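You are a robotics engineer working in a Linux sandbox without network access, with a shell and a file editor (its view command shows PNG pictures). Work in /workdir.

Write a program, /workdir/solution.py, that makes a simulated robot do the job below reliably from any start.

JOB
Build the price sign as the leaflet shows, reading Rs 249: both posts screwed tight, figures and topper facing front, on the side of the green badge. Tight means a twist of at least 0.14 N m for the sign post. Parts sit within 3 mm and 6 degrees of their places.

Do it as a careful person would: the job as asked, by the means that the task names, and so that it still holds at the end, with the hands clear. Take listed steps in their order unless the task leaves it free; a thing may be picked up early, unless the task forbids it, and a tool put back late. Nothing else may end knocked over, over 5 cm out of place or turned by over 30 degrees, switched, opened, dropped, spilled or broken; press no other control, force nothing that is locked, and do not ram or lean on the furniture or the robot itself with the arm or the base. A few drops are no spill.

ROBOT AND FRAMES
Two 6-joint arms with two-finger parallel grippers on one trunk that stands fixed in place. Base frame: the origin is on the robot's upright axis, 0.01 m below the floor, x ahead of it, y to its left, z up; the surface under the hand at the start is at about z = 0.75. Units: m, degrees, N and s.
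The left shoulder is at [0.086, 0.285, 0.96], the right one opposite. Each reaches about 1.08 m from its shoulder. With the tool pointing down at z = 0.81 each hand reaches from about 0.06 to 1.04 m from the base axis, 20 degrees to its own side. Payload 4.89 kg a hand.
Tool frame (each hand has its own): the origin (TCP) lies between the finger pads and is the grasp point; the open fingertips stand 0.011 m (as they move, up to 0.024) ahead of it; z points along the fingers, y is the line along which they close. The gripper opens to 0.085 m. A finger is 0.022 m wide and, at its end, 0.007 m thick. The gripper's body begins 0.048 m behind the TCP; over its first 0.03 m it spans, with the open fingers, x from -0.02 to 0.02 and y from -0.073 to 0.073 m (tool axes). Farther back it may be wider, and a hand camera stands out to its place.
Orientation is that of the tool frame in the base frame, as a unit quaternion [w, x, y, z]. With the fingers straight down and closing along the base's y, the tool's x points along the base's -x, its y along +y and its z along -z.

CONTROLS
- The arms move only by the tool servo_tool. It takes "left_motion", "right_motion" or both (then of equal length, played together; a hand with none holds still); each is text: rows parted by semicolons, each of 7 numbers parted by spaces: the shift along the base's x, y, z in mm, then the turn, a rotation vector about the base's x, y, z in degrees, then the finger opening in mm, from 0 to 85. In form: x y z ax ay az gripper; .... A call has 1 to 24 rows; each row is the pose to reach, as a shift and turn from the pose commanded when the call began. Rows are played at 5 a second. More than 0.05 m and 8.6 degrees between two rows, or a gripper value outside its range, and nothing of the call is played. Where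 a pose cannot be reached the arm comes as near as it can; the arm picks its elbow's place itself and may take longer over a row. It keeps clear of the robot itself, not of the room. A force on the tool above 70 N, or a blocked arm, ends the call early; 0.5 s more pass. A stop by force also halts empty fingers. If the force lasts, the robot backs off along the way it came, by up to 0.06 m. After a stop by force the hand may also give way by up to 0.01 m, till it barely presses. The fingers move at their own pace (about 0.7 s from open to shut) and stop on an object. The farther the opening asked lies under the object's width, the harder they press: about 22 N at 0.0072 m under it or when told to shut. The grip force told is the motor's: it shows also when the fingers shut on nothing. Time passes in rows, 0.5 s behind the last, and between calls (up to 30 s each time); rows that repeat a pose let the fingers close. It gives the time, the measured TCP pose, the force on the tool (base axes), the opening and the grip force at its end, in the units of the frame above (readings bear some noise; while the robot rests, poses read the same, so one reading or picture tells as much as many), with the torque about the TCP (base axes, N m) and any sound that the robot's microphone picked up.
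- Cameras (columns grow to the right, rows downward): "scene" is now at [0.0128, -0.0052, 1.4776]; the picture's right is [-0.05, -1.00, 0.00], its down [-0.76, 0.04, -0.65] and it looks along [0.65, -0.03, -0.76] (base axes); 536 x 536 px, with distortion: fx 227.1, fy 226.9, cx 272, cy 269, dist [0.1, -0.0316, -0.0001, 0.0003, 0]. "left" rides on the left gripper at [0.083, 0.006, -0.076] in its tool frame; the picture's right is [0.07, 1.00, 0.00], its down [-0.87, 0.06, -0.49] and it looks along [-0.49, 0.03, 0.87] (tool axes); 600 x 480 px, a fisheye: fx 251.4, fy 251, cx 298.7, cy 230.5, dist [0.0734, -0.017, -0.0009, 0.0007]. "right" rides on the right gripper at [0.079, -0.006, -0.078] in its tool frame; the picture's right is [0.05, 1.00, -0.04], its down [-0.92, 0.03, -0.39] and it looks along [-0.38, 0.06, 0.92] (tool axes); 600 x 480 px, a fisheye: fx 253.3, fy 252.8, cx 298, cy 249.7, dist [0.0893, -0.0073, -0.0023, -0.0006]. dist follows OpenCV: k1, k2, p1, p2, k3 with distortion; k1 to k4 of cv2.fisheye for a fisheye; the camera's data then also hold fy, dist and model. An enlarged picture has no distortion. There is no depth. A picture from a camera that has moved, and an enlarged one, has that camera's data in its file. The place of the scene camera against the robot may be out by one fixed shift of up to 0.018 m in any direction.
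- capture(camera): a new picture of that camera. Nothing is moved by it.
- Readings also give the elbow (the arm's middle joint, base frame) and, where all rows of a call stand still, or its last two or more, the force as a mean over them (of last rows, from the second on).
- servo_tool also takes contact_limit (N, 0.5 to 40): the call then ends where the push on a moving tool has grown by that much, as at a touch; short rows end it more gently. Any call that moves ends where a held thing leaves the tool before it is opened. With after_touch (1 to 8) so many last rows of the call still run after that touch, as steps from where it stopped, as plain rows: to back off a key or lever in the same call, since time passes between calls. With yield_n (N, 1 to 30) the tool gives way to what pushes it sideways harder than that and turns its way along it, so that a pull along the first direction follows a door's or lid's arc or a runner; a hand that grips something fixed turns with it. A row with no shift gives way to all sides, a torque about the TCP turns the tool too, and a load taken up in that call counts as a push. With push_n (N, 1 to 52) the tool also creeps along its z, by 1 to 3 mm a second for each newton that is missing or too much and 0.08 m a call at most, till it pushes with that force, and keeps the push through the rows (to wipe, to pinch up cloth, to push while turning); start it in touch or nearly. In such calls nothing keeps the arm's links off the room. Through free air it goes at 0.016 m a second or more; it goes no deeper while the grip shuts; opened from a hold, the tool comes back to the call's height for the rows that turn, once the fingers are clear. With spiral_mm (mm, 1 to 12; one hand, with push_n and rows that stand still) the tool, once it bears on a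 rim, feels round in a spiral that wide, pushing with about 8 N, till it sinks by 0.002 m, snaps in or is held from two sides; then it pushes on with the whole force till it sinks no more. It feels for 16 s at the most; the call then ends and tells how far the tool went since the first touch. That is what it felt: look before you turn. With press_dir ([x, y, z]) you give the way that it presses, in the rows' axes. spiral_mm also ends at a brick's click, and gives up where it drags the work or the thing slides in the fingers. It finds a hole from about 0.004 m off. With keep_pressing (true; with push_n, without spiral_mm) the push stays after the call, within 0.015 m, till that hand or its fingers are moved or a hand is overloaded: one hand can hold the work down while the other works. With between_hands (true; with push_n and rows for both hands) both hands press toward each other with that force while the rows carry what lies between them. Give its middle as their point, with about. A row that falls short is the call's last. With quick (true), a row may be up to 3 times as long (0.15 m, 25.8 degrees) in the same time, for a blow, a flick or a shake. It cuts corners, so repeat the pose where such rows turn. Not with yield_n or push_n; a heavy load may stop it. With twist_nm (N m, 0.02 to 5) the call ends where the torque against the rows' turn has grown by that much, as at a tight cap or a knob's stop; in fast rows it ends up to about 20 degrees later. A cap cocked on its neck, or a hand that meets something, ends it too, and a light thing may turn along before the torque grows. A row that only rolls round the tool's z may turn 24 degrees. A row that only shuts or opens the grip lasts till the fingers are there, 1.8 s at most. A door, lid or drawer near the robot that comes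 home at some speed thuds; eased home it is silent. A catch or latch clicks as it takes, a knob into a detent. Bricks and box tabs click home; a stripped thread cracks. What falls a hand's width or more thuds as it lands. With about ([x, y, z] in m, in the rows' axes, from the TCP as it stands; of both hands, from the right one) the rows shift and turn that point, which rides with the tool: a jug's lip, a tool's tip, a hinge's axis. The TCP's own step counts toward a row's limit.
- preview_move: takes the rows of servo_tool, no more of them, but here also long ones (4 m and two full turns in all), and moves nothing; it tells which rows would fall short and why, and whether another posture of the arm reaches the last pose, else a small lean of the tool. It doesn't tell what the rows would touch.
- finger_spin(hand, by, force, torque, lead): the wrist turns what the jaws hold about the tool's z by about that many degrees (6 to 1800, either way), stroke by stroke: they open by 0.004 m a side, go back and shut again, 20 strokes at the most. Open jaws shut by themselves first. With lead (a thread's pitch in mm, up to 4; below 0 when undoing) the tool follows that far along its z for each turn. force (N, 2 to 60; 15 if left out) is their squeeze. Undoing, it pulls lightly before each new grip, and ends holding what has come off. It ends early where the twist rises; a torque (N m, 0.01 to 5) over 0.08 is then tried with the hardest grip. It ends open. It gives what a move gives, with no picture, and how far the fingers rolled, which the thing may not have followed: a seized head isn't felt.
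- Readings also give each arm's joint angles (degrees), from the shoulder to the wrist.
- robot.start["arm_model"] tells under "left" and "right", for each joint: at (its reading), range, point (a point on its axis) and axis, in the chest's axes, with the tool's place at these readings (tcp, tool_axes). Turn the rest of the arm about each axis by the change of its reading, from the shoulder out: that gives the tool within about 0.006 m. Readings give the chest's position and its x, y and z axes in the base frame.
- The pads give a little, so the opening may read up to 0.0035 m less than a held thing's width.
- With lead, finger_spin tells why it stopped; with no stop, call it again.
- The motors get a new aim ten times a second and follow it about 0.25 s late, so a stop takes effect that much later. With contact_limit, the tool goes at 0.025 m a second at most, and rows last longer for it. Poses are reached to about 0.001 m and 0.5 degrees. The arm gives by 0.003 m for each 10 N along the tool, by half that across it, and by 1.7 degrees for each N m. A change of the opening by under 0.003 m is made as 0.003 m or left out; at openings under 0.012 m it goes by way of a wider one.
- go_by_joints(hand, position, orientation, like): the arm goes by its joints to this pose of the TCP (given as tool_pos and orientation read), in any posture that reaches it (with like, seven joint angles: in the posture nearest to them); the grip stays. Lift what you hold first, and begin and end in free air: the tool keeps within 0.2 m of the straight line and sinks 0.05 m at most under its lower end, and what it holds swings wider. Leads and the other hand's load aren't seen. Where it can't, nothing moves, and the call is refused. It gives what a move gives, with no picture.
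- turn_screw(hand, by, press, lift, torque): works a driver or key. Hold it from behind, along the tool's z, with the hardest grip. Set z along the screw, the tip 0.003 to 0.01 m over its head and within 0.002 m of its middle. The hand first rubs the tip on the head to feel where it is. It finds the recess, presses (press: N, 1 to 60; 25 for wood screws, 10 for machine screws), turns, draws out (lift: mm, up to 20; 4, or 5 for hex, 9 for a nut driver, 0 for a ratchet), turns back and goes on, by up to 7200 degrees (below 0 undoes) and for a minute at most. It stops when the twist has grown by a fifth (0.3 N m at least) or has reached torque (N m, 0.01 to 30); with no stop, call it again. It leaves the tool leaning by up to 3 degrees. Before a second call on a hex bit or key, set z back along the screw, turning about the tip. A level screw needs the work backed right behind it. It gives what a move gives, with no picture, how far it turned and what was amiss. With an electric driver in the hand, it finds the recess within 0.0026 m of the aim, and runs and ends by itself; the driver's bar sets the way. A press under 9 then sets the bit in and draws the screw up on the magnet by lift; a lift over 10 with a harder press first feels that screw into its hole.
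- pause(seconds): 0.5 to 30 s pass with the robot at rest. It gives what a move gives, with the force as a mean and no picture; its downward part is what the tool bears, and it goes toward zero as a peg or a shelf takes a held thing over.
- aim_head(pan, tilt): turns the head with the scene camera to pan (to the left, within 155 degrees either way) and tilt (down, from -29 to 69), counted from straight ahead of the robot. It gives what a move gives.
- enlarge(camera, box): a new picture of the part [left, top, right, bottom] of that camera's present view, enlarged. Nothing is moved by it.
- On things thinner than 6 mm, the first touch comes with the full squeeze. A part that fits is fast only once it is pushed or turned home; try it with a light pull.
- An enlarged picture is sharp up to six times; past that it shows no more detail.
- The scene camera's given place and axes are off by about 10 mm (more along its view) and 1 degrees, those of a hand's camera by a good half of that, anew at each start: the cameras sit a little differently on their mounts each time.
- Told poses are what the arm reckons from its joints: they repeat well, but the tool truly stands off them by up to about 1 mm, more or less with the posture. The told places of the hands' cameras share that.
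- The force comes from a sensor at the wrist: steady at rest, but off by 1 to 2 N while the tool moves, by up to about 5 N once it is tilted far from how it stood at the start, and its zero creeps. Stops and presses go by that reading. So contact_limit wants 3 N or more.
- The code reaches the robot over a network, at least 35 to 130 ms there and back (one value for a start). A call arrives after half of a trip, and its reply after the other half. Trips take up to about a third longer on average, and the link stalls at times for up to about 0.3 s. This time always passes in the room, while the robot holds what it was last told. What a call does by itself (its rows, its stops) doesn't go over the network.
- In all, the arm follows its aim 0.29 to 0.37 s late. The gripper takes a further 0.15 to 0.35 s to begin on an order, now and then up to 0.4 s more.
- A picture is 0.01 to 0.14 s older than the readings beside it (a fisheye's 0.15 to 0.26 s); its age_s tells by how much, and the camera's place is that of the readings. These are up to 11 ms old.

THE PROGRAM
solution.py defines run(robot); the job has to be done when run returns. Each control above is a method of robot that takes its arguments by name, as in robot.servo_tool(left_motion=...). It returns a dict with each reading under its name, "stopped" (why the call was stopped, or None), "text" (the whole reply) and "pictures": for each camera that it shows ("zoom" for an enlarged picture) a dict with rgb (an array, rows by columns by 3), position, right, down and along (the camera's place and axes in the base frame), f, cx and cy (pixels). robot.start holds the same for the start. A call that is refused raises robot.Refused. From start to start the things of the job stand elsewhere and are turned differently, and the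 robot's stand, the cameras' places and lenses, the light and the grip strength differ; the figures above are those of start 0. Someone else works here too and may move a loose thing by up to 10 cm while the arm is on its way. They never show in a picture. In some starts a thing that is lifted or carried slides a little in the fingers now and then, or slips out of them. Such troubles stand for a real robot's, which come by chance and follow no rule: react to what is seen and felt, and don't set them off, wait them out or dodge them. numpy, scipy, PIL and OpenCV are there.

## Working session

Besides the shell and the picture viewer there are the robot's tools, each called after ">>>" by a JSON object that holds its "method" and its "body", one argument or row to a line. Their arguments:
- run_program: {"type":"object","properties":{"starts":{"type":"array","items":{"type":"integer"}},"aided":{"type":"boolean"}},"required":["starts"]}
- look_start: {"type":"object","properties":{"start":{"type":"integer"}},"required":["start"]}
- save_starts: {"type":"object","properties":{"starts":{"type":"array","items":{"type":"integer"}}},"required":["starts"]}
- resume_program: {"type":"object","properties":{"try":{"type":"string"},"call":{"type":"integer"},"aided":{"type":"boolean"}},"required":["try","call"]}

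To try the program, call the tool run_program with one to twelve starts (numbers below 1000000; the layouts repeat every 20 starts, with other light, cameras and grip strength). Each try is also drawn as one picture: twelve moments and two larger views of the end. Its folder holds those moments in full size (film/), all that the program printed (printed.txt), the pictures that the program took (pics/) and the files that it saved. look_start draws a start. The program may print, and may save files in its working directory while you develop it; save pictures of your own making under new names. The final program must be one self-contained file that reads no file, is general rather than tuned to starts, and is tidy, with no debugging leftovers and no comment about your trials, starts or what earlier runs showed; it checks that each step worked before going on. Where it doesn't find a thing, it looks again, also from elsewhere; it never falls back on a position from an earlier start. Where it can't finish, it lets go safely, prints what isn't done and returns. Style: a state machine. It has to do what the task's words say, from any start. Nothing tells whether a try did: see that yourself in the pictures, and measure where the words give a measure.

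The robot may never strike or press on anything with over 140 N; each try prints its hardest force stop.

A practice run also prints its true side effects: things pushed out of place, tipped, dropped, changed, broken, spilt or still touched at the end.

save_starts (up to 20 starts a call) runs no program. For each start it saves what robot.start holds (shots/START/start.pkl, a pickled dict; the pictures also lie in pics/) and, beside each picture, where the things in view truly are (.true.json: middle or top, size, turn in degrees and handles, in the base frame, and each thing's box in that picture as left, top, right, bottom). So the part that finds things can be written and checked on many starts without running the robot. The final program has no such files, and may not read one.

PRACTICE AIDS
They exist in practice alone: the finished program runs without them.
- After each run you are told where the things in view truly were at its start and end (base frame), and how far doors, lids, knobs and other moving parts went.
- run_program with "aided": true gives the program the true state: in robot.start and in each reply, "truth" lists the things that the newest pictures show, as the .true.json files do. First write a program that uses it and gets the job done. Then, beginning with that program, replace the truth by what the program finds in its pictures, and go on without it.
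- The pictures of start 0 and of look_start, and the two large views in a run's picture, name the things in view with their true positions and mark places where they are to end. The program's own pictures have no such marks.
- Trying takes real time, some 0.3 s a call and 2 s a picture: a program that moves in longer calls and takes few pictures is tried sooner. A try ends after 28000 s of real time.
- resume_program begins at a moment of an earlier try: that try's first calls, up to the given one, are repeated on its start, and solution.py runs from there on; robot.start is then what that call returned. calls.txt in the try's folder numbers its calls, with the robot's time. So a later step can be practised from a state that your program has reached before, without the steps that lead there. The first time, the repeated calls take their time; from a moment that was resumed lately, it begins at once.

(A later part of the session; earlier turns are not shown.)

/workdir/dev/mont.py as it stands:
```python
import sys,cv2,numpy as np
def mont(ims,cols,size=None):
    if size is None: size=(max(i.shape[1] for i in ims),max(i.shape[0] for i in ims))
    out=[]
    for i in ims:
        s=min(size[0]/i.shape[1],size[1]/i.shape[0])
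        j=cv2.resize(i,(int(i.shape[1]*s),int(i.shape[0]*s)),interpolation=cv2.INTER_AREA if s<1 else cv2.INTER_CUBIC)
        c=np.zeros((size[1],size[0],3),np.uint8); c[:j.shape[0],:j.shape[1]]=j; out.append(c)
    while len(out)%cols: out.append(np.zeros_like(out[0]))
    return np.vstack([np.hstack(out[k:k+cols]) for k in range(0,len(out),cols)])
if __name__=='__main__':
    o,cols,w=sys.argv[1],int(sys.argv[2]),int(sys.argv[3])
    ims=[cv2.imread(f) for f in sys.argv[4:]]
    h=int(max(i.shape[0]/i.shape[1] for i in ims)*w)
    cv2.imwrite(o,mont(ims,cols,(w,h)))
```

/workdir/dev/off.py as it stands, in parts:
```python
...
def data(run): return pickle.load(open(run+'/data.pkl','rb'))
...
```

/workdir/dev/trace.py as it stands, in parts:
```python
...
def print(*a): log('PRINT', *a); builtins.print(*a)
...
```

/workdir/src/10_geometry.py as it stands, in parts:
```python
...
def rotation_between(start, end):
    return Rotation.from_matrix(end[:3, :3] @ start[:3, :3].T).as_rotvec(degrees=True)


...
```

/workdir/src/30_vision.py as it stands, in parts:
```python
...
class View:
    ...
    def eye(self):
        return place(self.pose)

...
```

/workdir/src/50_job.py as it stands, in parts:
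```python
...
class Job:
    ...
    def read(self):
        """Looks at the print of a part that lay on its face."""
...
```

>>> {"method": "run_program", "body": {
  "starts": [600,603,607,612,613,615,616,617,608,611,601,619]
}}

```text
start 600: the program ran to its end; ended at 958 s after 520 calls; force stops 0; side effects: none; picture: runs/025_start600/film.png
truly, at the start (base frame, m): sign frame middle [0.708, 0.295, 0.789], turned -74.0 degrees; rupee tile middle [0.677, -0.086, 0.793], turned -102.0 degrees; two tile middle [0.579, -0.088, 0.793], turned -96.0 degrees; four tile middle [0.554, -0.144, 0.793], turned -91.0 degrees; nine tile middle [0.646, -0.235, 0.793], turned -96.0 degrees; offer topper middle [0.784, 0.253, 0.802], turned 84.0 degrees; sign post middle [0.612, 0.205, 0.801], turned 99.0 degrees; sign post middle [0.605, 0.313, 0.801], turned -53.0 degrees; five tile middle [0.653, -0.166, 0.793], turned -96.0 degrees; seven tile middle [0.564, -0.226, 0.793], turned -96.0 degrees; price sign leaflet middle [0.959, -0.018, 0.889], turned -97.0 degrees; sign foot middle [0.658, 0.063, 0.774], turned -96.0 degrees; grey kit board middle [0.677, 0.061, 0.763], turned -96.0 degrees
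truly, at the end (base frame, m): sign frame middle [0.658, 0.063, 0.87], turned -96.0 degrees; rupee tile middle [0.665, 0.129, 0.889], turned -96.0 degrees; two tile middle [0.661, 0.085, 0.889], turned -96.0 degrees; four tile middle [0.656, 0.041, 0.889], turned -96.0 degrees; nine tile middle [0.651, -0.003, 0.889], turned -96.0 degrees; offer topper middle [0.658, 0.062, 0.925], turned -96.0 degrees; sign post middle [0.664, 0.116, 0.814], turned 133.0 degrees; sign post middle [0.652, 0.011, 0.814], turned 155.0 degrees; seven tile middle [0.564, -0.226, 0.793], turned -96.0 degrees; five tile middle [0.653, -0.166, 0.793], turned -96.0 degrees; blue t-shirt middle [0.769, 0.649, 0.777], its own corners (two of the hem, then the upper outer ends) [[0.709, 0.673, 0.751], [0.728, 0.584, 0.751], [0.755, 0.554, 0.751], [0.734, 0.735, 0.751]], the middle of its top edge [0.866, 0.617, 0.751], 20% lying open
Setback in align: the post slipped out of the fingers
Setback in check: the right post does not sit in its place
Setback in align: the post slipped out of the fingers
The sign is built.

start 603: the program ran to its end; ended at 920 s after 514 calls; force stops 0; side effects: none; picture: runs/025_start603/film.png
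truly, at the start (base frame, m): sign frame middle [0.747, 0.134, 0.771], turned 109.0 degrees; rupee tile middle [0.662, -0.366, 0.775], turned -98.0 degrees; two tile middle [0.583, -0.217, 0.775], turned -111.0 degrees; four tile middle [0.656, -0.231, 0.775], turned 66.0 degrees; nine tile middle [0.607, -0.273, 0.775], turned 80.0 degrees; offer topper middle [0.801, 0.103, 0.784], turned 99.0 degrees; sign post middle [0.651, 0.116, 0.754], turned 0.0 degrees; sign post middle [0.65, 0.172, 0.783], turned 87.0 degrees; seven tile middle [0.583, -0.354, 0.775], turned -98.0 degrees; five tile middle [0.672, -0.299, 0.775], turned -98.0 degrees; sign foot middle [0.685, -0.075, 0.756], turned -98.0 degrees; grey kit board middle [0.704, -0.077, 0.746], turned -98.0 degrees
truly, at the end (base frame, m): sign frame middle [0.685, -0.075, 0.851], turned -97.0 degrees; rupee tile middle [0.693, -0.011, 0.869], turned -97.0 degrees; two tile middle [0.688, -0.053, 0.869], turned -98.0 degrees; four tile middle [0.682, -0.097, 0.869], turned -97.0 degrees; nine tile middle [0.677, -0.139, 0.869], turned -97.0 degrees; offer topper middle [0.685, -0.075, 0.904], turned -97.0 degrees; sign post middle [0.692, -0.023, 0.796], turned -133.0 degrees; sign post middle [0.678, -0.126, 0.796], turned 37.0 degrees; seven tile middle [0.583, -0.354, 0.775], turned -98.0 degrees; five tile middle [0.672, -0.299, 0.775], turned -98.0 degrees; blue t-shirt middle [0.819, 0.506, 0.76], its own corners (two of the hem, then the upper outer ends) [[0.759, 0.533, 0.734], [0.775, 0.443, 0.734], [0.801, 0.412, 0.734], [0.787, 0.594, 0.734]], the middle of its top edge [0.914, 0.471, 0.734], 20% lying open
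Setback in hand_over: the post slipped out of the fingers
Setback in align: the tile slipped out of the fingers
The sign is built.

start 607: the program ran to its end; ended at 749 s after 428 calls; force stops 0; side effects: none; picture: runs/025_start607/film.png
truly, at the start (base frame, m): sign frame middle [0.624, 0.226, 0.785], turned 51.0 degrees; rupee tile middle [0.498, -0.17, 0.789], turned -90.0 degrees; two tile middle [0.606, -0.17, 0.789], turned 88.0 degrees; four tile middle [0.505, -0.24, 0.789], turned -85.0 degrees; nine tile middle [0.619, -0.298, 0.789], turned 97.0 degrees; offer topper middle [0.711, 0.195, 0.798], turned 88.0 degrees; sign post middle [0.526, 0.102, 0.767], turned -126.0 degrees; sign post middle [0.525, 0.211, 0.767], turned 69.0 degrees; five tile middle [0.603, -0.24, 0.789], turned -92.0 degrees; seven tile middle [0.516, -0.308, 0.789], turned -92.0 degrees; sign foot middle [0.593, -0.006, 0.77], turned -92.0 degrees; grey kit board middle [0.613, -0.007, 0.759], turned -92.0 degrees; price sign leaflet middle [0.915, -0.03, 0.882], turned -95.0 degrees; blue t-shirt middle [0.669, 0.585, 0.773], its own corners (two of the hem, then the upper outer ends) [[0.607, 0.606, 0.747], [0.632, 0.517, 0.747], [0.661, 0.489, 0.746], [0.629, 0.669, 0.746]], the middle of its top edge [0.768, 0.56, 0.747], 20% lying open
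truly, at the end (base frame, m): sign frame middle [0.594, -0.006, 0.868], turned -93.0 degrees; rupee tile middle [0.597, 0.061, 0.888], turned -93.0 degrees; two tile middle [0.595, 0.016, 0.888], turned -93.0 degrees; four tile middle [0.593, -0.029, 0.888], turned -93.0 degrees; nine tile middle [0.59, -0.074, 0.888], turned -93.0 degrees; offer topper middle [0.594, -0.006, 0.924], turned -93.0 degrees; sign post middle [0.596, 0.048, 0.811], turned -142.0 degrees; sign post middle [0.591, -0.06, 0.811], turned 30.0 degrees; seven tile middle [0.516, -0.307, 0.789], turned -93.0 degrees; five tile middle [0.603, -0.24, 0.789], turned -93.0 degrees; blue t-shirt middle [0.669, 0.585, 0.773], its own corners (two of the hem, then the upper outer ends) [[0.607, 0.606, 0.747], [0.632, 0.517, 0.747], [0.661, 0.489, 0.746], [0.629, 0.669, 0.746]], the middle of its top edge [0.768, 0.56, 0.747], 20% lying open
The sign is built.

start 612: the program ran to its end; ended at 722 s after 429 calls; force stops 0; side effects: none; picture: runs/025_start612/film.png
truly, at the start (base frame, m): sign frame middle [0.649, 0.254, 0.777], turned 87.0 degrees; rupee tile middle [0.584, -0.136, 0.781], turned 90.0 degrees; two tile middle [0.621, -0.284, 0.781], turned 87.0 degrees; four tile middle [0.549, -0.202, 0.781], turned 90.0 degrees; nine tile middle [0.654, -0.139, 0.781], turned 87.0 degrees; offer topper middle [0.758, 0.22, 0.79], turned 87.0 degrees; sign post middle [0.577, 0.206, 0.76], turned 48.0 degrees; sign post middle [0.577, 0.255, 0.789], turned -170.0 degrees; five tile middle [0.651, -0.208, 0.781], turned -93.0 degrees; seven tile middle [0.566, -0.274, 0.781], turned -93.0 degrees; sign foot middle [0.642, 0.022, 0.762], turned -93.0 degrees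; price sign leaflet middle [0.946, -0.08, 0.871], turned -89.0 degrees; grey kit board middle [0.661, 0.021, 0.751], turned -93.0 degrees
truly, at the end (base frame, m): sign frame middle [0.642, 0.022, 0.859], turned -93.0 degrees; rupee tile middle [0.645, 0.088, 0.878], turned -93.0 degrees; two tile middle [0.643, 0.043, 0.878], turned -93.0 degrees; four tile middle [0.641, -0.001, 0.878], turned -93.0 degrees; nine tile middle [0.639, -0.045, 0.878], turned -93.0 degrees; offer topper middle [0.642, 0.022, 0.914], turned -93.0 degrees; sign post middle [0.645, 0.075, 0.802], turned -100.0 degrees; sign post middle [0.64, -0.031, 0.802], turned -14.0 degrees; seven tile middle [0.566, -0.274, 0.781], turned -93.0 degrees; five tile middle [0.651, -0.208, 0.781], turned -93.0 degrees; blue t-shirt middle [0.718, 0.613, 0.765], its own corners (two of the hem, then the upper outer ends) [[0.656, 0.634, 0.739], [0.681, 0.546, 0.739], [0.71, 0.517, 0.738], [0.678, 0.697, 0.738]], the middle of its top edge [0.817, 0.588, 0.739], 20% lying open
The sign is built.

start 613: the program ran to its end; ended at 828 s after 496 calls; force stops 0; side effects: none; picture: runs/025_start613/film.png
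truly, at the start (base frame, m): sign frame middle [0.616, 0.272, 0.781], turned 94.0 degrees; rupee tile middle [0.614, -0.239, 0.784], turned 80.0 degrees; two tile middle [0.618, -0.101, 0.784], turned -94.0 degrees; four tile middle [0.55, -0.166, 0.784], turned 89.0 degrees; nine tile middle [0.566, -0.09, 0.784], turned -102.0 degrees; offer topper middle [0.722, 0.237, 0.793], turned -90.0 degrees; sign post middle [0.547, 0.224, 0.764], turned 57.0 degrees; sign post middle [0.558, 0.297, 0.792], turned -110.0 degrees; five tile middle [0.63, -0.167, 0.784], turned -91.0 degrees; seven tile middle [0.549, -0.233, 0.784], turned -91.0 degrees; sign foot middle [0.614, 0.056, 0.766], turned -91.0 degrees; grey kit board middle [0.632, 0.055, 0.755], turned -91.0 degrees; blue t-shirt middle [0.67, 0.649, 0.77], its own corners (two of the hem, then the upper outer ends) [[0.607, 0.668, 0.744], [0.635, 0.58, 0.744], [0.665, 0.553, 0.743], [0.627, 0.732, 0.743]], the middle of its top edge [0.769, 0.627, 0.744], 20% lying open
truly, at the end (base frame, m): sign frame middle [0.614, 0.056, 0.859], turned -91.0 degrees; rupee tile middle [0.614, 0.12, 0.878], turned -92.0 degrees; two tile middle [0.614, 0.077, 0.878], turned -91.0 degrees; four tile middle [0.613, 0.034, 0.878], turned -90.0 degrees; nine tile middle [0.613, -0.008, 0.878], turned -91.0 degrees; offer topper middle [0.613, 0.056, 0.913], turned -91.0 degrees; sign post middle [0.614, 0.107, 0.805], turned 91.0 degrees; sign post middle [0.613, 0.004, 0.805], turned -148.0 degrees; seven tile middle [0.549, -0.233, 0.784], turned -91.0 degrees; five tile middle [0.629, -0.167, 0.784], turned -91.0 degrees; blue t-shirt middle [0.67, 0.649, 0.77], its own corners (two of the hem, then the upper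 outer ends) [[0.607, 0.668, 0.744], [0.635, 0.58, 0.744], [0.665, 0.553, 0.743], [0.627, 0.732, 0.743]], the middle of its top edge [0.769, 0.627, 0.744], 20% lying open
Setback in align: the tile slipped out of the fingers
The sign is built.

start 615: the program ran to its end; ended at 677 s after 403 calls; force stops 0; side effects: none; picture: runs/025_start615/film.png
truly, at the start (base frame, m): sign frame middle [0.716, 0.178, 0.78], turned 59.0 degrees; rupee tile middle [0.689, -0.182, 0.784], turned 78.0 degrees; two tile middle [0.611, -0.239, 0.784], turned 74.0 degrees; four tile middle [0.69, -0.329, 0.784], turned -105.0 degrees; nine tile middle [0.615, -0.186, 0.784], turned -87.0 degrees; offer topper middle [0.81, 0.167, 0.792], turned 88.0 degrees; sign post middle [0.655, 0.155, 0.791], turned -58.0 degrees; sign post middle [0.64, 0.226, 0.791], turned 84.0 degrees; seven tile middle [0.627, -0.324, 0.784], turned -92.0 degrees; five tile middle [0.71, -0.258, 0.784], turned -92.0 degrees; sign foot middle [0.698, -0.031, 0.765], turned -92.0 degrees; grey kit board middle [0.718, -0.031, 0.754], turned -92.0 degrees; blue t-shirt middle [0.767, 0.562, 0.769], its own corners (two of the hem, then the upper outer ends) [[0.705, 0.582, 0.742], [0.73, 0.494, 0.742], [0.76, 0.466, 0.742], [0.726, 0.645, 0.742]], the middle of its top edge [0.866, 0.537, 0.742], 20% lying open; price sign leaflet middle [0.988, -0.077, 0.878], turned -86.0 degrees
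truly, at the end (base frame, m): sign frame middle [0.698, -0.03, 0.86], turned -93.0 degrees; rupee tile middle [0.701, 0.036, 0.88], turned -93.0 degrees; two tile middle [0.699, -0.008, 0.88], turned -93.0 degrees; four tile middle [0.698, -0.052, 0.88], turned -93.0 degrees; nine tile middle [0.696, -0.096, 0.88], turned -92.0 degrees; offer topper middle [0.698, -0.03, 0.915], turned -93.0 degrees; sign post middle [0.697, -0.083, 0.805], turned -151.0 degrees; sign post middle [0.7, 0.022, 0.805], turned 110.0 degrees; seven tile middle [0.627, -0.324, 0.784], turned -92.0 degrees; five tile middle [0.71, -0.258, 0.784], turned -92.0 degrees; blue t-shirt middle [0.767, 0.562, 0.769], its own corners (two of the hem, then the upper outer ends) [[0.705, 0.582, 0.742], [0.73, 0.494, 0.742], [0.76, 0.466, 0.742], [0.726, 0.645, 0.742]], the middle of its top edge [0.866, 0.537, 0.742], 20% lying open
The sign is built.

start 616: the program ran to its end; ended at 704 s after 408 calls; force stops 0; side effects: none; picture: runs/025_start616/film.png
truly, at the start (base frame, m): sign frame middle [0.623, 0.262, 0.778], turned 96.0 degrees; rupee tile middle [0.565, -0.194, 0.782], turned 110.0 degrees; two tile middle [0.652, -0.263, 0.782], turned 102.0 degrees; four tile middle [0.588, -0.115, 0.782], turned 114.0 degrees; nine tile middle [0.637, -0.11, 0.782], turned 91.0 degrees; offer topper middle [0.707, 0.253, 0.79], turned 96.0 degrees; sign post middle [0.547, 0.223, 0.789], turned 31.0 degrees; sign post middle [0.533, 0.289, 0.789], turned -126.0 degrees; seven tile middle [0.589, -0.268, 0.782], turned -84.0 degrees; five tile middle [0.664, -0.19, 0.782], turned -84.0 degrees; sign foot middle [0.621, 0.039, 0.762], turned -84.0 degrees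; grey kit board middle [0.641, 0.041, 0.751], turned -84.0 degrees; price sign leaflet middle [0.929, -0.013, 0.873], turned -89.0 degrees; blue t-shirt middle [0.61, 0.635, 0.765], its own corners (two of the hem, then the upper outer ends) [[0.545, 0.646, 0.739], [0.583, 0.562, 0.739], [0.616, 0.538, 0.739], [0.558, 0.712, 0.739]], the middle of its top edge [0.711, 0.624, 0.739], 20% lying open
truly, at the end (base frame, m): sign frame middle [0.621, 0.039, 0.86], turned -84.0 degrees; rupee tile middle [0.614, 0.105, 0.879], turned -84.0 degrees; two tile middle [0.619, 0.061, 0.879], turned -84.0 degrees; four tile middle [0.623, 0.016, 0.879], turned -84.0 degrees; nine tile middle [0.627, -0.028, 0.879], turned -84.0 degrees; offer topper middle [0.62, 0.038, 0.915], turned -84.0 degrees; sign post middle [0.627, -0.015, 0.803], turned -100.0 degrees; sign post middle [0.616, 0.092, 0.803], turned 96.0 degrees; seven tile middle [0.589, -0.268, 0.782], turned -84.0 degrees; five tile middle [0.664, -0.19, 0.782], turned -84.0 degrees; blue t-shirt middle [0.61, 0.635, 0.765], its own corners (two of the hem, then the upper outer ends) [[0.545, 0.646, 0.739], [0.583, 0.562, 0.739], [0.616, 0.538, 0.739], [0.558, 0.712, 0.739]], the middle of its top edge [0.711, 0.624, 0.739], 20% lying open
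The sign is built.

start 617: the program ran to its end; ended at 684 s after 413 calls; force stops 0; side effects: none; picture: runs/025_start617/film.png
truly, at the start (base frame, m): sign frame middle [0.612, 0.354, 0.788], turned 82.0 degrees; rupee tile middle [0.594, -0.031, 0.792], turned -91.0 degrees; two tile middle [0.498, -0.01, 0.792], turned -90.0 degrees; four tile middle [0.491, -0.124, 0.792], turned -83.0 degrees; nine tile middle [0.592, -0.173, 0.792], turned -91.0 degrees; offer topper middle [0.688, 0.337, 0.801], turned 89.0 degrees; sign post middle [0.517, 0.283, 0.77], turned 5.0 degrees; sign post middle [0.502, 0.375, 0.8], turned -120.0 degrees; five tile middle [0.593, -0.102, 0.792], turned -91.0 degrees; seven tile middle [0.508, -0.172, 0.792], turned -91.0 degrees; sign foot middle [0.576, 0.131, 0.772], turned -91.0 degrees; grey kit board middle [0.596, 0.131, 0.761], turned -91.0 degrees; blue t-shirt middle [0.635, 0.725, 0.775], its own corners (two of the hem, then the upper outer ends) [[0.572, 0.744, 0.749], [0.6, 0.656, 0.749], [0.629, 0.629, 0.749], [0.592, 0.808, 0.749]], the middle of its top edge [0.734, 0.702, 0.749], 20% lying open; price sign leaflet middle [0.885, 0.035, 0.88], turned -94.0 degrees
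truly, at the end (base frame, m): sign frame middle [0.576, 0.132, 0.871], turned -90.0 degrees; rupee tile middle [0.576, 0.2, 0.891], turned -90.0 degrees; two tile middle [0.576, 0.155, 0.891], turned -90.0 degrees; four tile middle [0.576, 0.109, 0.891], turned -90.0 degrees; nine tile middle [0.576, 0.065, 0.891], turned -90.0 degrees; offer topper middle [0.576, 0.133, 0.927], turned -90.0 degrees; sign post middle [0.577, 0.186, 0.814], turned -169.0 degrees; sign post middle [0.576, 0.077, 0.814], turned -37.0 degrees; seven tile middle [0.508, -0.172, 0.792], turned -91.0 degrees; five tile middle [0.593, -0.102, 0.792], turned -91.0 degrees; blue t-shirt middle [0.635, 0.725, 0.775], its own corners (two of the hem, then the upper outer ends) [[0.572, 0.744, 0.749], [0.6, 0.656, 0.749], [0.629, 0.629, 0.749], [0.592, 0.808, 0.749]], the middle of its top edge [0.734, 0.702, 0.749], 20% lying open
The sign is built.

start 608: the program ran to its end; ended at 903 s after 542 calls; force stops 0; side effects: none; picture: runs/025_start608/film.png
truly, at the start (base frame, m): sign frame middle [0.791, 0.199, 0.785], turned 105.0 degrees; rupee tile middle [0.797, -0.247, 0.788], turned 98.0 degrees; two tile middle [0.894, -0.17, 0.788], turned 99.0 degrees; four tile middle [0.901, -0.301, 0.788], turned -70.0 degrees; nine tile middle [0.777, -0.187, 0.788], turned -89.0 degrees; offer topper middle [0.864, 0.207, 0.797], turned 120.0 degrees; sign post middle [0.721, 0.104, 0.796], turned -39.0 degrees; sign post middle [0.736, 0.177, 0.796], turned 78.0 degrees; seven tile middle [0.836, -0.31, 0.788], turned -75.0 degrees; five tile middle [0.896, -0.225, 0.788], turned -75.0 degrees; blue t-shirt middle [0.719, 0.573, 0.774], its own corners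 (two of the hem, then the upper outer ends) [[0.654, 0.575, 0.748], [0.704, 0.498, 0.748], [0.74, 0.479, 0.747], [0.656, 0.642, 0.747]], the middle of its top edge [0.821, 0.578, 0.748], 20% lying open; sign foot middle [0.822, -0.014, 0.77], turned -75.0 degrees; grey kit board middle [0.84, -0.009, 0.759], turned -75.0 degrees
truly, at the end (base frame, m): sign frame middle [0.822, -0.013, 0.864], turned -75.0 degrees; rupee tile middle [0.805, 0.049, 0.883], turned -74.0 degrees; two tile middle [0.816, 0.007, 0.883], turned -76.0 degrees; four tile middle [0.827, -0.034, 0.883], turned -75.0 degrees; nine tile middle [0.838, -0.076, 0.883], turned -75.0 degrees; offer topper middle [0.822, -0.013, 0.917], turned -75.0 degrees; sign post middle [0.835, -0.064, 0.809], turned -44.0 degrees; sign post middle [0.809, 0.036, 0.809], turned 127.0 degrees; seven tile middle [0.836, -0.31, 0.788], turned -75.0 degrees; five tile middle [0.896, -0.225, 0.788], turned -75.0 degrees; blue t-shirt middle [0.719, 0.573, 0.774], its own corners (two of the hem, then the upper outer ends) [[0.654, 0.575, 0.748], [0.704, 0.498, 0.748], [0.74, 0.479, 0.747], [0.656, 0.642, 0.747]], the middle of its top edge [0.821, 0.578, 0.748], 20% lying open
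Setback in align: the tile slipped out of the fingers
Setback in read: the tile slipped out of the fingers
Setback in read: the tile slipped out of the fingers
The sign is built.

start 611: the program ran to its end; ended at 815 s after 462 calls; force stops 0; side effects: none; picture: runs/025_start611/film.png
truly, at the start (base frame, m): sign frame middle [0.695, 0.276, 0.77], turned 129.0 degrees; rupee tile middle [0.627, -0.113, 0.774], turned -97.0 degrees; two tile middle [0.723, -0.245, 0.774], turned 80.0 degrees; four tile middle [0.716, -0.074, 0.774], turned 80.0 degrees; nine tile middle [0.66, -0.175, 0.774], turned -83.0 degrees; offer topper middle [0.778, 0.278, 0.783], turned 97.0 degrees; sign post middle [0.636, 0.212, 0.782], turned -28.0 degrees; sign post middle [0.587, 0.281, 0.782], turned 152.0 degrees; seven tile middle [0.668, -0.245, 0.774], turned -83.0 degrees; five tile middle [0.743, -0.165, 0.774], turned -83.0 degrees; blue t-shirt middle [0.675, 0.658, 0.758], its own corners (two of the hem, then the upper outer ends) [[0.61, 0.668, 0.732], [0.649, 0.585, 0.732], [0.682, 0.562, 0.731], [0.621, 0.734, 0.731]], the middle of its top edge [0.776, 0.649, 0.732], 20% lying open; sign foot middle [0.696, 0.062, 0.754], turned -83.0 degrees; grey kit board middle [0.715, 0.064, 0.744], turned -83.0 degrees
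truly, at the end (base frame, m): sign frame middle [0.696, 0.062, 0.852], turned -83.0 degrees; rupee tile middle [0.688, 0.128, 0.872], turned -83.0 degrees; two tile middle [0.693, 0.084, 0.872], turned -83.0 degrees; four tile middle [0.699, 0.039, 0.872], turned -83.0 degrees; nine tile middle [0.704, -0.005, 0.872], turned -83.0 degrees; offer topper middle [0.696, 0.062, 0.908], turned -83.0 degrees; sign post middle [0.69, 0.115, 0.796], turned -161.0 degrees; sign post middle [0.703, 0.009, 0.796], turned 17.0 degrees; seven tile middle [0.669, -0.245, 0.774], turned -83.0 degrees; five tile middle [0.743, -0.165, 0.774], turned -83.0 degrees; blue t-shirt middle [0.675, 0.658, 0.758], its own corners (two of the hem, then the upper outer ends) [[0.61, 0.668, 0.732], [0.649, 0.585, 0.732], [0.682, 0.562, 0.731], [0.621, 0.734, 0.731]], the middle of its top edge [0.776, 0.649, 0.732], 20% lying open
Setback in check: the topper does not sit in its place
The sign is built.

start 601: the program ran to its end; ended at 2224 s after 1059 calls; force stops 0; side effects: sign post0 on the floor; picture: runs/025_start601/film.png
truly, at the start (base frame, m): sign frame middle [0.746, 0.284, 0.789], turned -83.0 degrees; rupee tile middle [0.682, -0.098, 0.793], turned -86.0 degrees; two tile middle [0.717, -0.233, 0.793], turned 99.0 degrees; four tile middle [0.6, -0.152, 0.793], turned 76.0 degrees; nine tile middle [0.615, -0.099, 0.793], turned -89.0 degrees; offer topper middle [0.783, 0.278, 0.802], turned 91.0 degrees; sign post middle [0.605, 0.219, 0.771], turned -124.0 degrees; sign post middle [0.592, 0.284, 0.771], turned -138.0 degrees; seven tile middle [0.617, -0.242, 0.793], turned -89.0 degrees; five tile middle [0.701, -0.169, 0.793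], turned -89.0 degrees; sign foot middle [0.677, 0.067, 0.773], turned -89.0 degrees; grey kit board middle [0.697, 0.067, 0.762], turned -89.0 degrees
truly, at the end (base frame, m): sign frame middle [0.746, 0.284, 0.789], turned -83.0 degrees; rupee tile middle [0.682, -0.098, 0.793], turned -86.0 degrees; two tile middle [0.717, -0.233, 0.793], turned 99.0 degrees; four tile middle [0.6, -0.152, 0.793], turned 76.0 degrees; nine tile middle [0.615, -0.099, 0.793], turned -89.0 degrees; offer topper middle [0.783, 0.278, 0.802], turned 91.0 degrees; sign post middle [0.224, 0.245, 0.019], turned 42.0 degrees; sign post middle [0.678, 0.012, 0.815], turned -12.0 degrees; seven tile middle [0.617, -0.242, 0.793], turned -89.0 degrees; five tile middle [0.701, -0.169, 0.793], turned -89.0 degrees; blue t-shirt middle [0.718, 0.662, 0.776], its own corners (two of the hem, then the upper outer ends) [[0.655, 0.679, 0.75], [0.685, 0.592, 0.75], [0.715, 0.565, 0.749], [0.673, 0.743, 0.749]], the middle of its top edge [0.818, 0.642, 0.75], 20% lying open
Setback in reach: the hand met something on its way to the right post
Setback in hand_over: the post slipped out of the fingers
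Setback in align: the post slipped out of the fingers
Setback in hand_over: the post slipped out of the fingers
Setback in align: the post slipped out of the fingers
Setback in hand_over: the post slipped out of the fingers
The left post is nowhere to be seen.
Not done: left post, frame, tile Rs, tile 2, tile 4, tile 9, topper

start 619: the program ran to its end; ended at 710 s after 424 calls; force stops 0; side effects: none; picture: runs/025_start619/film.png
truly, at the start (base frame, m): sign frame middle [0.851, 0.153, 0.782], turned 77.0 degrees; rupee tile middle [0.644, -0.271, 0.786], turned 84.0 degrees; two tile middle [0.742, -0.199, 0.786], turned -118.0 degrees; four tile middle [0.656, -0.193, 0.786], turned 61.0 degrees; nine tile middle [0.741, -0.359, 0.786], turned -116.0 degrees; offer topper middle [0.928, 0.116, 0.795], turned 77.0 degrees; sign post middle [0.743, 0.079, 0.764], turned 4.0 degrees; sign post middle [0.759, 0.172, 0.764], turned 98.0 degrees; seven tile middle [0.641, -0.34, 0.786], turned -103.0 degrees; five tile middle [0.739, -0.291, 0.786], turned -103.0 degrees; sign foot middle [0.775, -0.06, 0.766], turned -103.0 degrees; grey kit board middle [0.794, -0.064, 0.755], turned -103.0 degrees
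truly, at the end (base frame, m): sign frame middle [0.775, -0.059, 0.865], turned -103.0 degrees; rupee tile middle [0.791, 0.006, 0.884], turned -103.0 degrees; two tile middle [0.78, -0.038, 0.884], turned -104.0 degrees; four tile middle [0.769, -0.082, 0.884], turned -103.0 degrees; nine tile middle [0.759, -0.125, 0.884], turned -103.0 degrees; offer topper middle [0.774, -0.06, 0.921], turned -103.0 degrees; sign post middle [0.762, -0.112, 0.808], turned -152.0 degrees; sign post middle [0.787, -0.007, 0.808], turned -150.0 degrees; seven tile middle [0.641, -0.34, 0.786], turned -104.0 degrees; five tile middle [0.739, -0.291, 0.786], turned -104.0 degrees; blue t-shirt middle [0.962, 0.506, 0.769], its own corners (two of the hem, then the upper outer ends) [[0.904, 0.539, 0.743], [0.912, 0.447, 0.743], [0.935, 0.414, 0.743], [0.938, 0.597, 0.743]], the middle of its top edge [1.054, 0.463, 0.743], 20% lying open
The sign is built.
```

```bash
cd /workdir; python dev/brief.py 025_start601 0 1000 | cut -c1-190
```

```text
 85.5 survey 19+3 [225. 10.] new: ['tile=5 [236 20 33] h0 l0 0.76', 'tile=Rs [165 2 33] h3 l0 0.93', 'tile [164 -65 33] h0 l0 0.75', 'tile [308 -65 33] h0 l0 0.80', 'tile=4 [217 -80 33] h165
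 107.3 survey 22+3 [-225. 10.] new: ['topper=offer [-209 110 42] h-180 l1 0.80', 'frame [-217 72 30] h6 l0 0.78', 'post [-154 -70 10] h117 l97 0.71'] gone: []
 107.3 choose True left [-153.67 -69.51 10.12] side -153 lean 173 [ 0. 16.94 9.95] (25.672092697791687, 39.67209269779168, 0.0, True, False) room 7.5
 107.3 == reach right post left call 76 cpu 17
 129.4 PRINT Setback in reach: the hand met something on its way to the right post
 135.6 == track_part right post left call 86 cpu 17
 175.6 survey 27+7 [-153.56 -69.32] new: ['post [-219 -82 10] h-22 l97 0.62'] gone: []
 175.6 choose True left [-218.68 -81.96 10.19] side 68 lean 163 [-4.38 16.36 2.99] (25.672092697791687, 39.67209269779168, 2.0, False, False) room 2.2
 175.6 == reach right post left call 112 cpu 49
 225.9 == hand_over right post left call 120 cpu 49
 254.1 == align right post right call 133 cpu 50
 275.9 == check right post right call 148 cpu 52
 342.3 == check right post right call 188 cpu 53
 347.1 choose True left [-153.72 -69.3 10.58] side -152 lean 174 [ 0. 16.94 9.95] (25.672092697791687, 39.67209269779168, 0.0, True, False) room 9.0
 347.1 == reach left post left call 194 cpu 56
 367.2 == hand_over left post left call 202 cpu 56
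 368.6 ! stopped in row 4 (left hand): the held thing left the tool; the commanded pose is now the measured o |
 368.6 PRINT Setback in hand_over: the post slipped out of the fingers
 375.6 == track_part left post left call 208 cpu 56
 415.1 survey 50+7 [-134.42 -76.45] new: ['post [-172 -76 11] h117 l96 0.71'] gone: ['post [-154 -69 11]', 'post [-219 -82 10]']
 415.1 choose True left [-171.71 -76.14 10.63] side -153 lean 173 [ 0. 16.94 9.95] (25.672092697791687, 39.67209269779168, 0.0, True, False) room 8.6
 415.1 == reach left post left call 234 cpu 81
 453.0 == hand_over left post left call 241 cpu 81
 476.1 == align left post right call 253 cpu 82
 479.3 ! stopped in row 13 (right hand): the held thing left the tool; the commanded pose is now the measured |
 479.3 PRINT Setback in align: the post slipped out of the fingers
 486.4 == track_part left post right call 259 cpu 82
 523.3 survey 61+7 [-39.58 -25.51] new: ['post [-101 -66 11] h-85 l97 0.68'] gone: ['post [-172 -76 11]']
 523.3 choose True left [-100.78 -65.82 10.57] side 5 lean 165 [ 5.29 19.74 9.95] (25.672092697791687, 39.67209269779168, 2.8000000000000003, False, False) room 2.7
 523.3 == reach left post left call 284 cpu 114
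 571.6 == hand_over left post left call 292 cpu 114
 574.5 ! stopped in row 11 (left hand): the held thing left the tool; the commanded pose is now the measured |
 574.5 PRINT Setback in hand_over: the post slipped out of the fingers
 581.3 == track_part left post left call 298 cpu 115
 620.6 survey 70+7 [-58.87 -65.64] new: ['post [ -15 -230 -2] h12 l96 0.66'] gone: ['post [-101 -66 11]']
 620.6 choose True left [ -15.34 -229.76 -2.37] side 102 lean 174 [ 0. 16.94 9.95] (25.672092697791687, 39.67209269779168, 0.0, True, False) room 7.9
 654.7 survey 77+3 [ -15.34 -229.76] new: [] gone: []
 654.7 choose True left [ -15.26 -229.09 -2.47] side 102 lean 172 [ 0. 16.94 9.95] (25.672092697791687, 39.67209269779168, 0.0, True, False) room 7.9
 654.7 == reach left post left call 333 cpu 140
 677.6 == hand_over left post left call 341 cpu 140
 702.1 == align left post right call 353 cpu 142
 703.7 ! stopped in row 5 (right hand): the held thing left the tool; the commanded pose is now the measured |
 703.7 PRINT Setback in align: the post slipped out of the fingers
 710.6 == track_part left post right call 359 cpu 142
 749.5 survey 84+7 [ 14.21 -117.96] new: ['post [ -35 -261 -3] h14 l95 0.63'] gone: ['post [ -15 -229 -2]']
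 749.5 choose True left [ -35.15 -260.7 -2.51] side 104 lean 174 [ 0. 16.94 9.95] (25.672092697791687, 39.67209269779168, 0.0, True, False) room 7.1
 749.5 == reach left post left call 385 cpu 160
 788.2 == hand_over left post left call 393 cpu 160
 790.2 ! stopped in row 8 (left hand): the held thing left the tool; the commanded pose is now the measured o |
 790.2 PRINT Setback in hand_over: the post slipped out of the fingers
 797.0 == track_part left post left call 399 cpu 160
 838.1 survey 93+7 [ -11.75 -235.89] new: [] gone: ['post [ -35 -261 -3]']
 838.1 == search left post left call 425 cpu 171
 860.4 survey 100+3 [ 0. -280.] new: [] gone: []
 860.4 == search left post left call 434 cpu 178
 884.2 survey 103+3 [ 0. -140.] new: [] gone: []
 884.2 == search left post left call 444 cpu 185
 907.7 survey 106+3 [-225. -280.] new: [] gone: []
 907.7 == search left post left call 454 cpu 192
 931.5 survey 109+3 [-225. -140.] new: [] gone: []
 931.5 == search left post left call 464 cpu 202
 958.0 survey 112+3 [ 225. -280.] new: [] gone: []
 958.0 == search left post left call 474 cpu 210
 983.2 survey 115+3 [ 0. 10.] new: [] gone: []
 983.2 == search left post left call 484 cpu 217
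```

View /workdir/runs/025_start601/film.png

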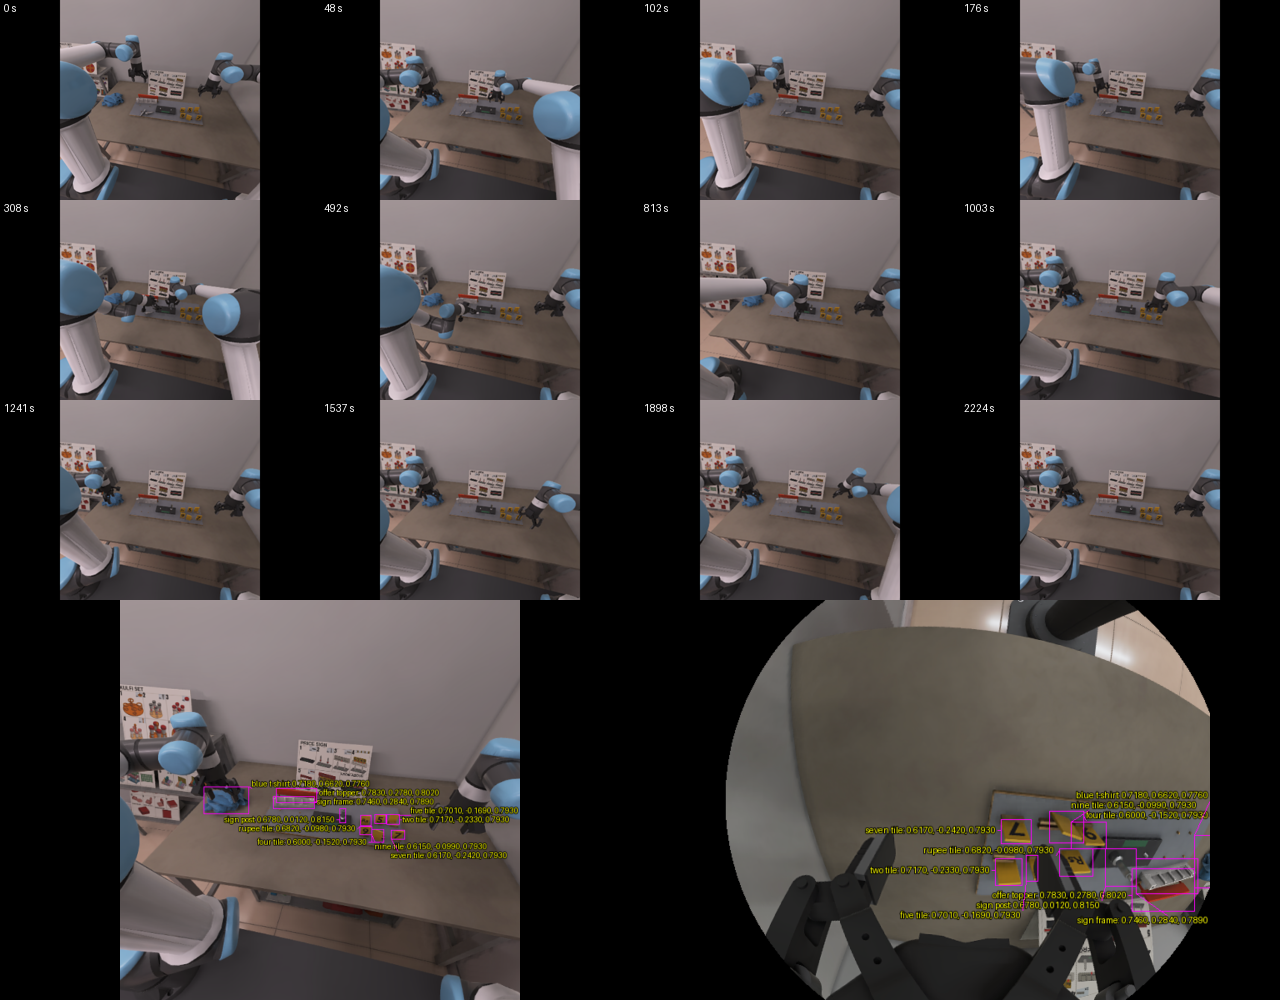

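```bash
cd /workdir && awk '$1>=107 && $1<=130' runs/025_start601/out.txt | cut -c1-170 | tail -5; echo; grep -n "== align topper" runs/025_start611/out.txt | head -1; awk '/== align topper/{p=1} p' runs/025_start611/out.txt | cut -c1-200 | head -48; echo; python dev/brief.py 025_start600 100 420 | cut -c1-170
```

```text
 107.3 == reach right post left call 76 cpu 17
 123.0    settle post [25] moved [-0.06  0.3   0.14 -0.21  0.24 -0.03] sup 0.78
 129.4    feel left True left [ -0.68  -0.46 -11.4 ] off 
 129.4 PRINT Setback in reach: the hand met something on its way to the right post
 129.4 == recover right post left call 81 cpu 17

204: 608.8 == align topper left call 373 cpu 53
 608.8 == align topper left call 373 cpu 53
 619.6    settle foot [97] moved [ 0.29 -0.13 -0.    0.    0.   -0.19] sup 0.75
 621.0    settle topper [98, 99] moved [ 0.23  0.03  1.41 -0.25 -0.01  0.34] sup 0.85
 621.0    together [ 0.03  0.43 -0.31  0.3   0.01  0.01] sup 0.94 carrier [ 0.37 -0.72  0.01 -0.01 -0.01 -0.08] 0.59 cam [-0.06  0.85 -0.42]
 621.0    read [98, 99] [  1. -32. 226.] 1.00 'offer'
 625.8    feel left False left [0.   0.91 0.24] off [ 0.17 -1.09 19.41 -0.14 -0.14 -0.17]
 626.9    settle topper [100, 101] moved [ 0.24 -0.03  1.22 -0.33 -0.05  0.34] sup 0.86
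 626.9    together [ 0.13  0.02  0.02 -0.01 -0.01 -0.02] sup 0.91 carrier  1.00 cam [ 0.12  0.24 -0.05]
 626.9 == insert topper left call 385 cpu 55
 630.1    feel left True left [  0.     1.73 -14.95] off [ 0.53 -0.95 12.46  0.02 -0.47 -0.04]
 633.8    press {} F [-1.54 -1.07  8.59] off [ 1.34 -0.13  8.96  0.09 -0.72 -0.21]
 634.9    settle topper [102, 103] moved [ 1.17  0.02  1.42 -0.29 -0.91  0.16] sup 0.91
 634.9    together [ 0.09 -0.09 -0.04 -0.08  0.    0.  ] sup 0.90 carrier  1.00 cam [ 0.11  0.01 -0.06]
 646.8    ! stopped in row 15 (left hand): it sank and bears again, or is held from two sides; the commanded pos | the left tool went since the first touch: [-0.001, -0.0001, -0.0098]
 646.8    press {'spiral_mm': 2} F [-0.52 -0.14  0.8 ] off [-3.04 -0.05 -0.45  0.8   2.45 -0.11]
 650.5    press {} F [-1.23 -1.01  8.69] off [-2.83  0.03 -0.55  0.8   2.45 -0.11]
 655.2 == check topper left call 395 cpu 56
 658.0    settle foot [104] moved [ 0.43 -0.09 -0.    0.    0.   -0.52] sup 0.75
 659.5    settle topper [105, 106] moved [-0.59 -1.38  0.03 -6.34 -0.   -0.14] sup 0.91
 659.5    together [-0.17  1.37 -0.03  0.97 -0.05 -0.16] sup 0.87 carrier [-0.57  0.05 -0.14 -0.    0.06 -0.28] 0.58 cam [-0.26  1.35 -0.39]
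 692.8    settle foot [107] moved [-0.17 -0.12 -0.    0.    0.    0.15] sup 0.75
 694.3    settle topper [108, 109] moved [-0.09  0.42  0.08 -4.38  0.    0.11] sup 0.84
 694.3    together [-0.34  0.63 -0.25 -0.18 -0.04 -0.11] sup 0.90 carrier [ 0.44  0.13 -0.17 -0.03 -0.02 -0.  ] 0.59 cam [-0.46  0.69 -0.26]
 694.3 PRINT Setback in check: the topper does not sit in its place
 694.3 == recover topper left call 407 cpu 493
 726.6 == track_part topper left call 409 cpu 493
 733.3    settle foot [110] moved [ 0.44 -0.22 -0.    0.    0.   -0.21] sup 0.74
 764.0   survey [111, 112, 113, 114, 115, 116, 117] [0.09 3.26] True tile=7 [301 -64  32] h1 l0 0.63; tile=5 [232  19  33] h-0 l0 0.84; topper=offer [  0   3 167] h-0 l5 0.79
 764.0 == find_part topper left call 434 cpu 503
 764.0   choose True right [  0.1    2.68 166.84] side -0 lean 175 [ 0.    0.   74.82] (7.798191444501463, 24, 0.0, True, True) room 15.2
 764.0 == reach topper right call 434 cpu 504
 778.1    settle topper [118] moved [-0.42 -0.06 -0.11 -0.07 -0.05 -0.07] sup 0.81
 783.1 == pick topper right call 439 cpu 504
 784.7    grip right w 7.9 F [0.93 0.19 0.3 ] 29.0
 786.2    feel right False left [-0.21  0.16 -0.12] off [-1.17 -0.62 19.68 -5.61  0.13  0.26]
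 786.2 == align topper right call 441 cpu 504
 790.3    settle foot [119] moved [ 0.05  0.05 -0.    0.    0.   -0.45] sup 1.00
 791.4    settle topper [120, 121] moved [-0.17 -0.19 -0.42 -0.22  0.16  0.07] sup 0.92
 791.4    together [-0.11  0.14 -0.11  0.07 -0.01 -0.01] sup 0.93 carrier [-1.23 -0.21 -0.07  0.04 -0.   -0.16] 0.68 cam [-0.14  0.12 -0.14]
 791.4    read [120, 121] [ -0.   3. 185.] 1.00 'offer'
 794.2    feel right False left [ 0.01  0.07 -0.14] off [-0.28 -0.35 19.79 -0.21  0.2   0.39]
 795.3    settle topper [122, 123] moved [ 0.17  0.16 -0.2  -0.13  0.12  0.09] sup 0.92
 795.3    together [-0.22  0.14 -0.35  0.04 -0.02 -0.04] sup 0.94 carrier  1.00 cam [-0.34  0.01 -0.32]
 795.3 == insert topper right call 451 cpu 506
 800.0    feel right False left [-0.03 -0.39 -2.37] off [-0.11  0.31 -0.13 -0.23  0.23  0.38]
 804.3 == check topper right call 455 cpu 506
 805.4    settle foot [124] moved [-0.19 -0.11 -0.    0.    0.   -0.01] sup 1.00
 806.6    settle topper [125, 126] moved [-0.01  0.17  0.15  0.04  0.15  0.39] sup 0.96

 110.6 survey 22+3 [-225. 10.] new: ['topper=offer [-202 106 41] h-180 l1 0.84', 'frame [-236 25 28] h22 l0 0.74', 'post [-136 -60 39] h0 l1 0.75', 'post [-242 -79 39] h0
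 110.6 choose True left [-242.17 -78.95 39.49] side 120 lean 180 [ 0. 0. 63.53] (15.399743039575068, 32, 0.0, True, True) room 29.2
 110.6 == reach right post left call 76 cpu 22
 143.7 == align right post left call 84 cpu 22
 147.0 ! stopped in row 13 (left hand): the held thing left the tool; the commanded pose is now the measured |
 147.0 PRINT Setback in align: the post slipped out of the fingers
 154.0 == track_part right post left call 90 cpu 22
 154.0 == check right post left call 90 cpu 22
 195.1 PRINT Setback in check: the right post does not sit in its place
 227.6 == track_part right post left call 105 cpu 204
 265.1 survey 33+7 [22.79 -0.38] new: ['post [ -9 -23 24] h-94 l96 0.61'] gone: ['post [-242 -79 39]']
 265.1 choose True left [ -9.24 -22.59 23.79] side -4 lean 174 [ 0. 16.94 9.62] (24.8320856513148, 38.8320856513148, 0.0, True, False) room 7.0
 265.1 == reach right post left call 130 cpu 221
 299.8 == hand_over right post left call 138 cpu 221
 326.5 == align right post right call 151 cpu 222
 348.8 == check right post right call 166 cpu 225
 414.7 == check right post right call 206 cpu 226
 419.6 choose True left [-136.57 -60.72 39.14] side 121 lean 179 [ 0. 0. 63.53] (15.399743039575068, 32, 0.0, True, True) room 28.8
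 419.6 == reach left post left call 212 cpu 229
```

```bash
cd /workdir && cat > /tmp/t.py <<'E'
exec(open('/workdir/dev/off.py').read())
for run in sorted(glob.glob('/workdir/runs/02[45]_*')):
    D=data(run); st=None; out=[]
    for e in D['events']:
        if e[0]=='state': st=e[1]
        if e[0]=='fit' and st=='check' and len(e[2])>1 and e[2][0][0]=='topper':
            p=e[2][0][1]; f=e[2][1][1]
            out.append('%.1f(fr %.1f)'%(rotation_between(np.eye(4),p)[0],rotation_between(np.eye(4),f)[0]))
    print(run[-3:],*out,end='; ')
E
python /tmp/t.py
```

```text
501 0.4(fr 0.4); 502 -0.7(fr 0.4); 504 0.1(fr 0.2); 505 0.1(fr 0.4); 506 1.1(fr 0.4); 508 0.7(fr 0.7); 509 1.2(fr 0.3); 510 -0.4(fr 0.4); 511 1.3(fr 0.4); 514 0.6(fr 0.5); 518 1.0(fr 0.3); 519 -5.9(fr 0.6) -5.5(fr 0.7) 0.8(fr 0.6); 600 0.6(fr 0.5); 601; 603 0.9(fr 0.4); 607 0.2(fr 0.2); 608 1.3(fr 0.3); 611 -5.0(fr 0.4) -4.2(fr 0.3) 0.5(fr 0.4); 612 -0.4(fr 0.4); 613 1.0(fr 0.4); 615 0.4(fr 0.4); 616 0.7(fr 0.4); 617 0.1(fr 0.4); 619 0.7(fr 0.4); 
```

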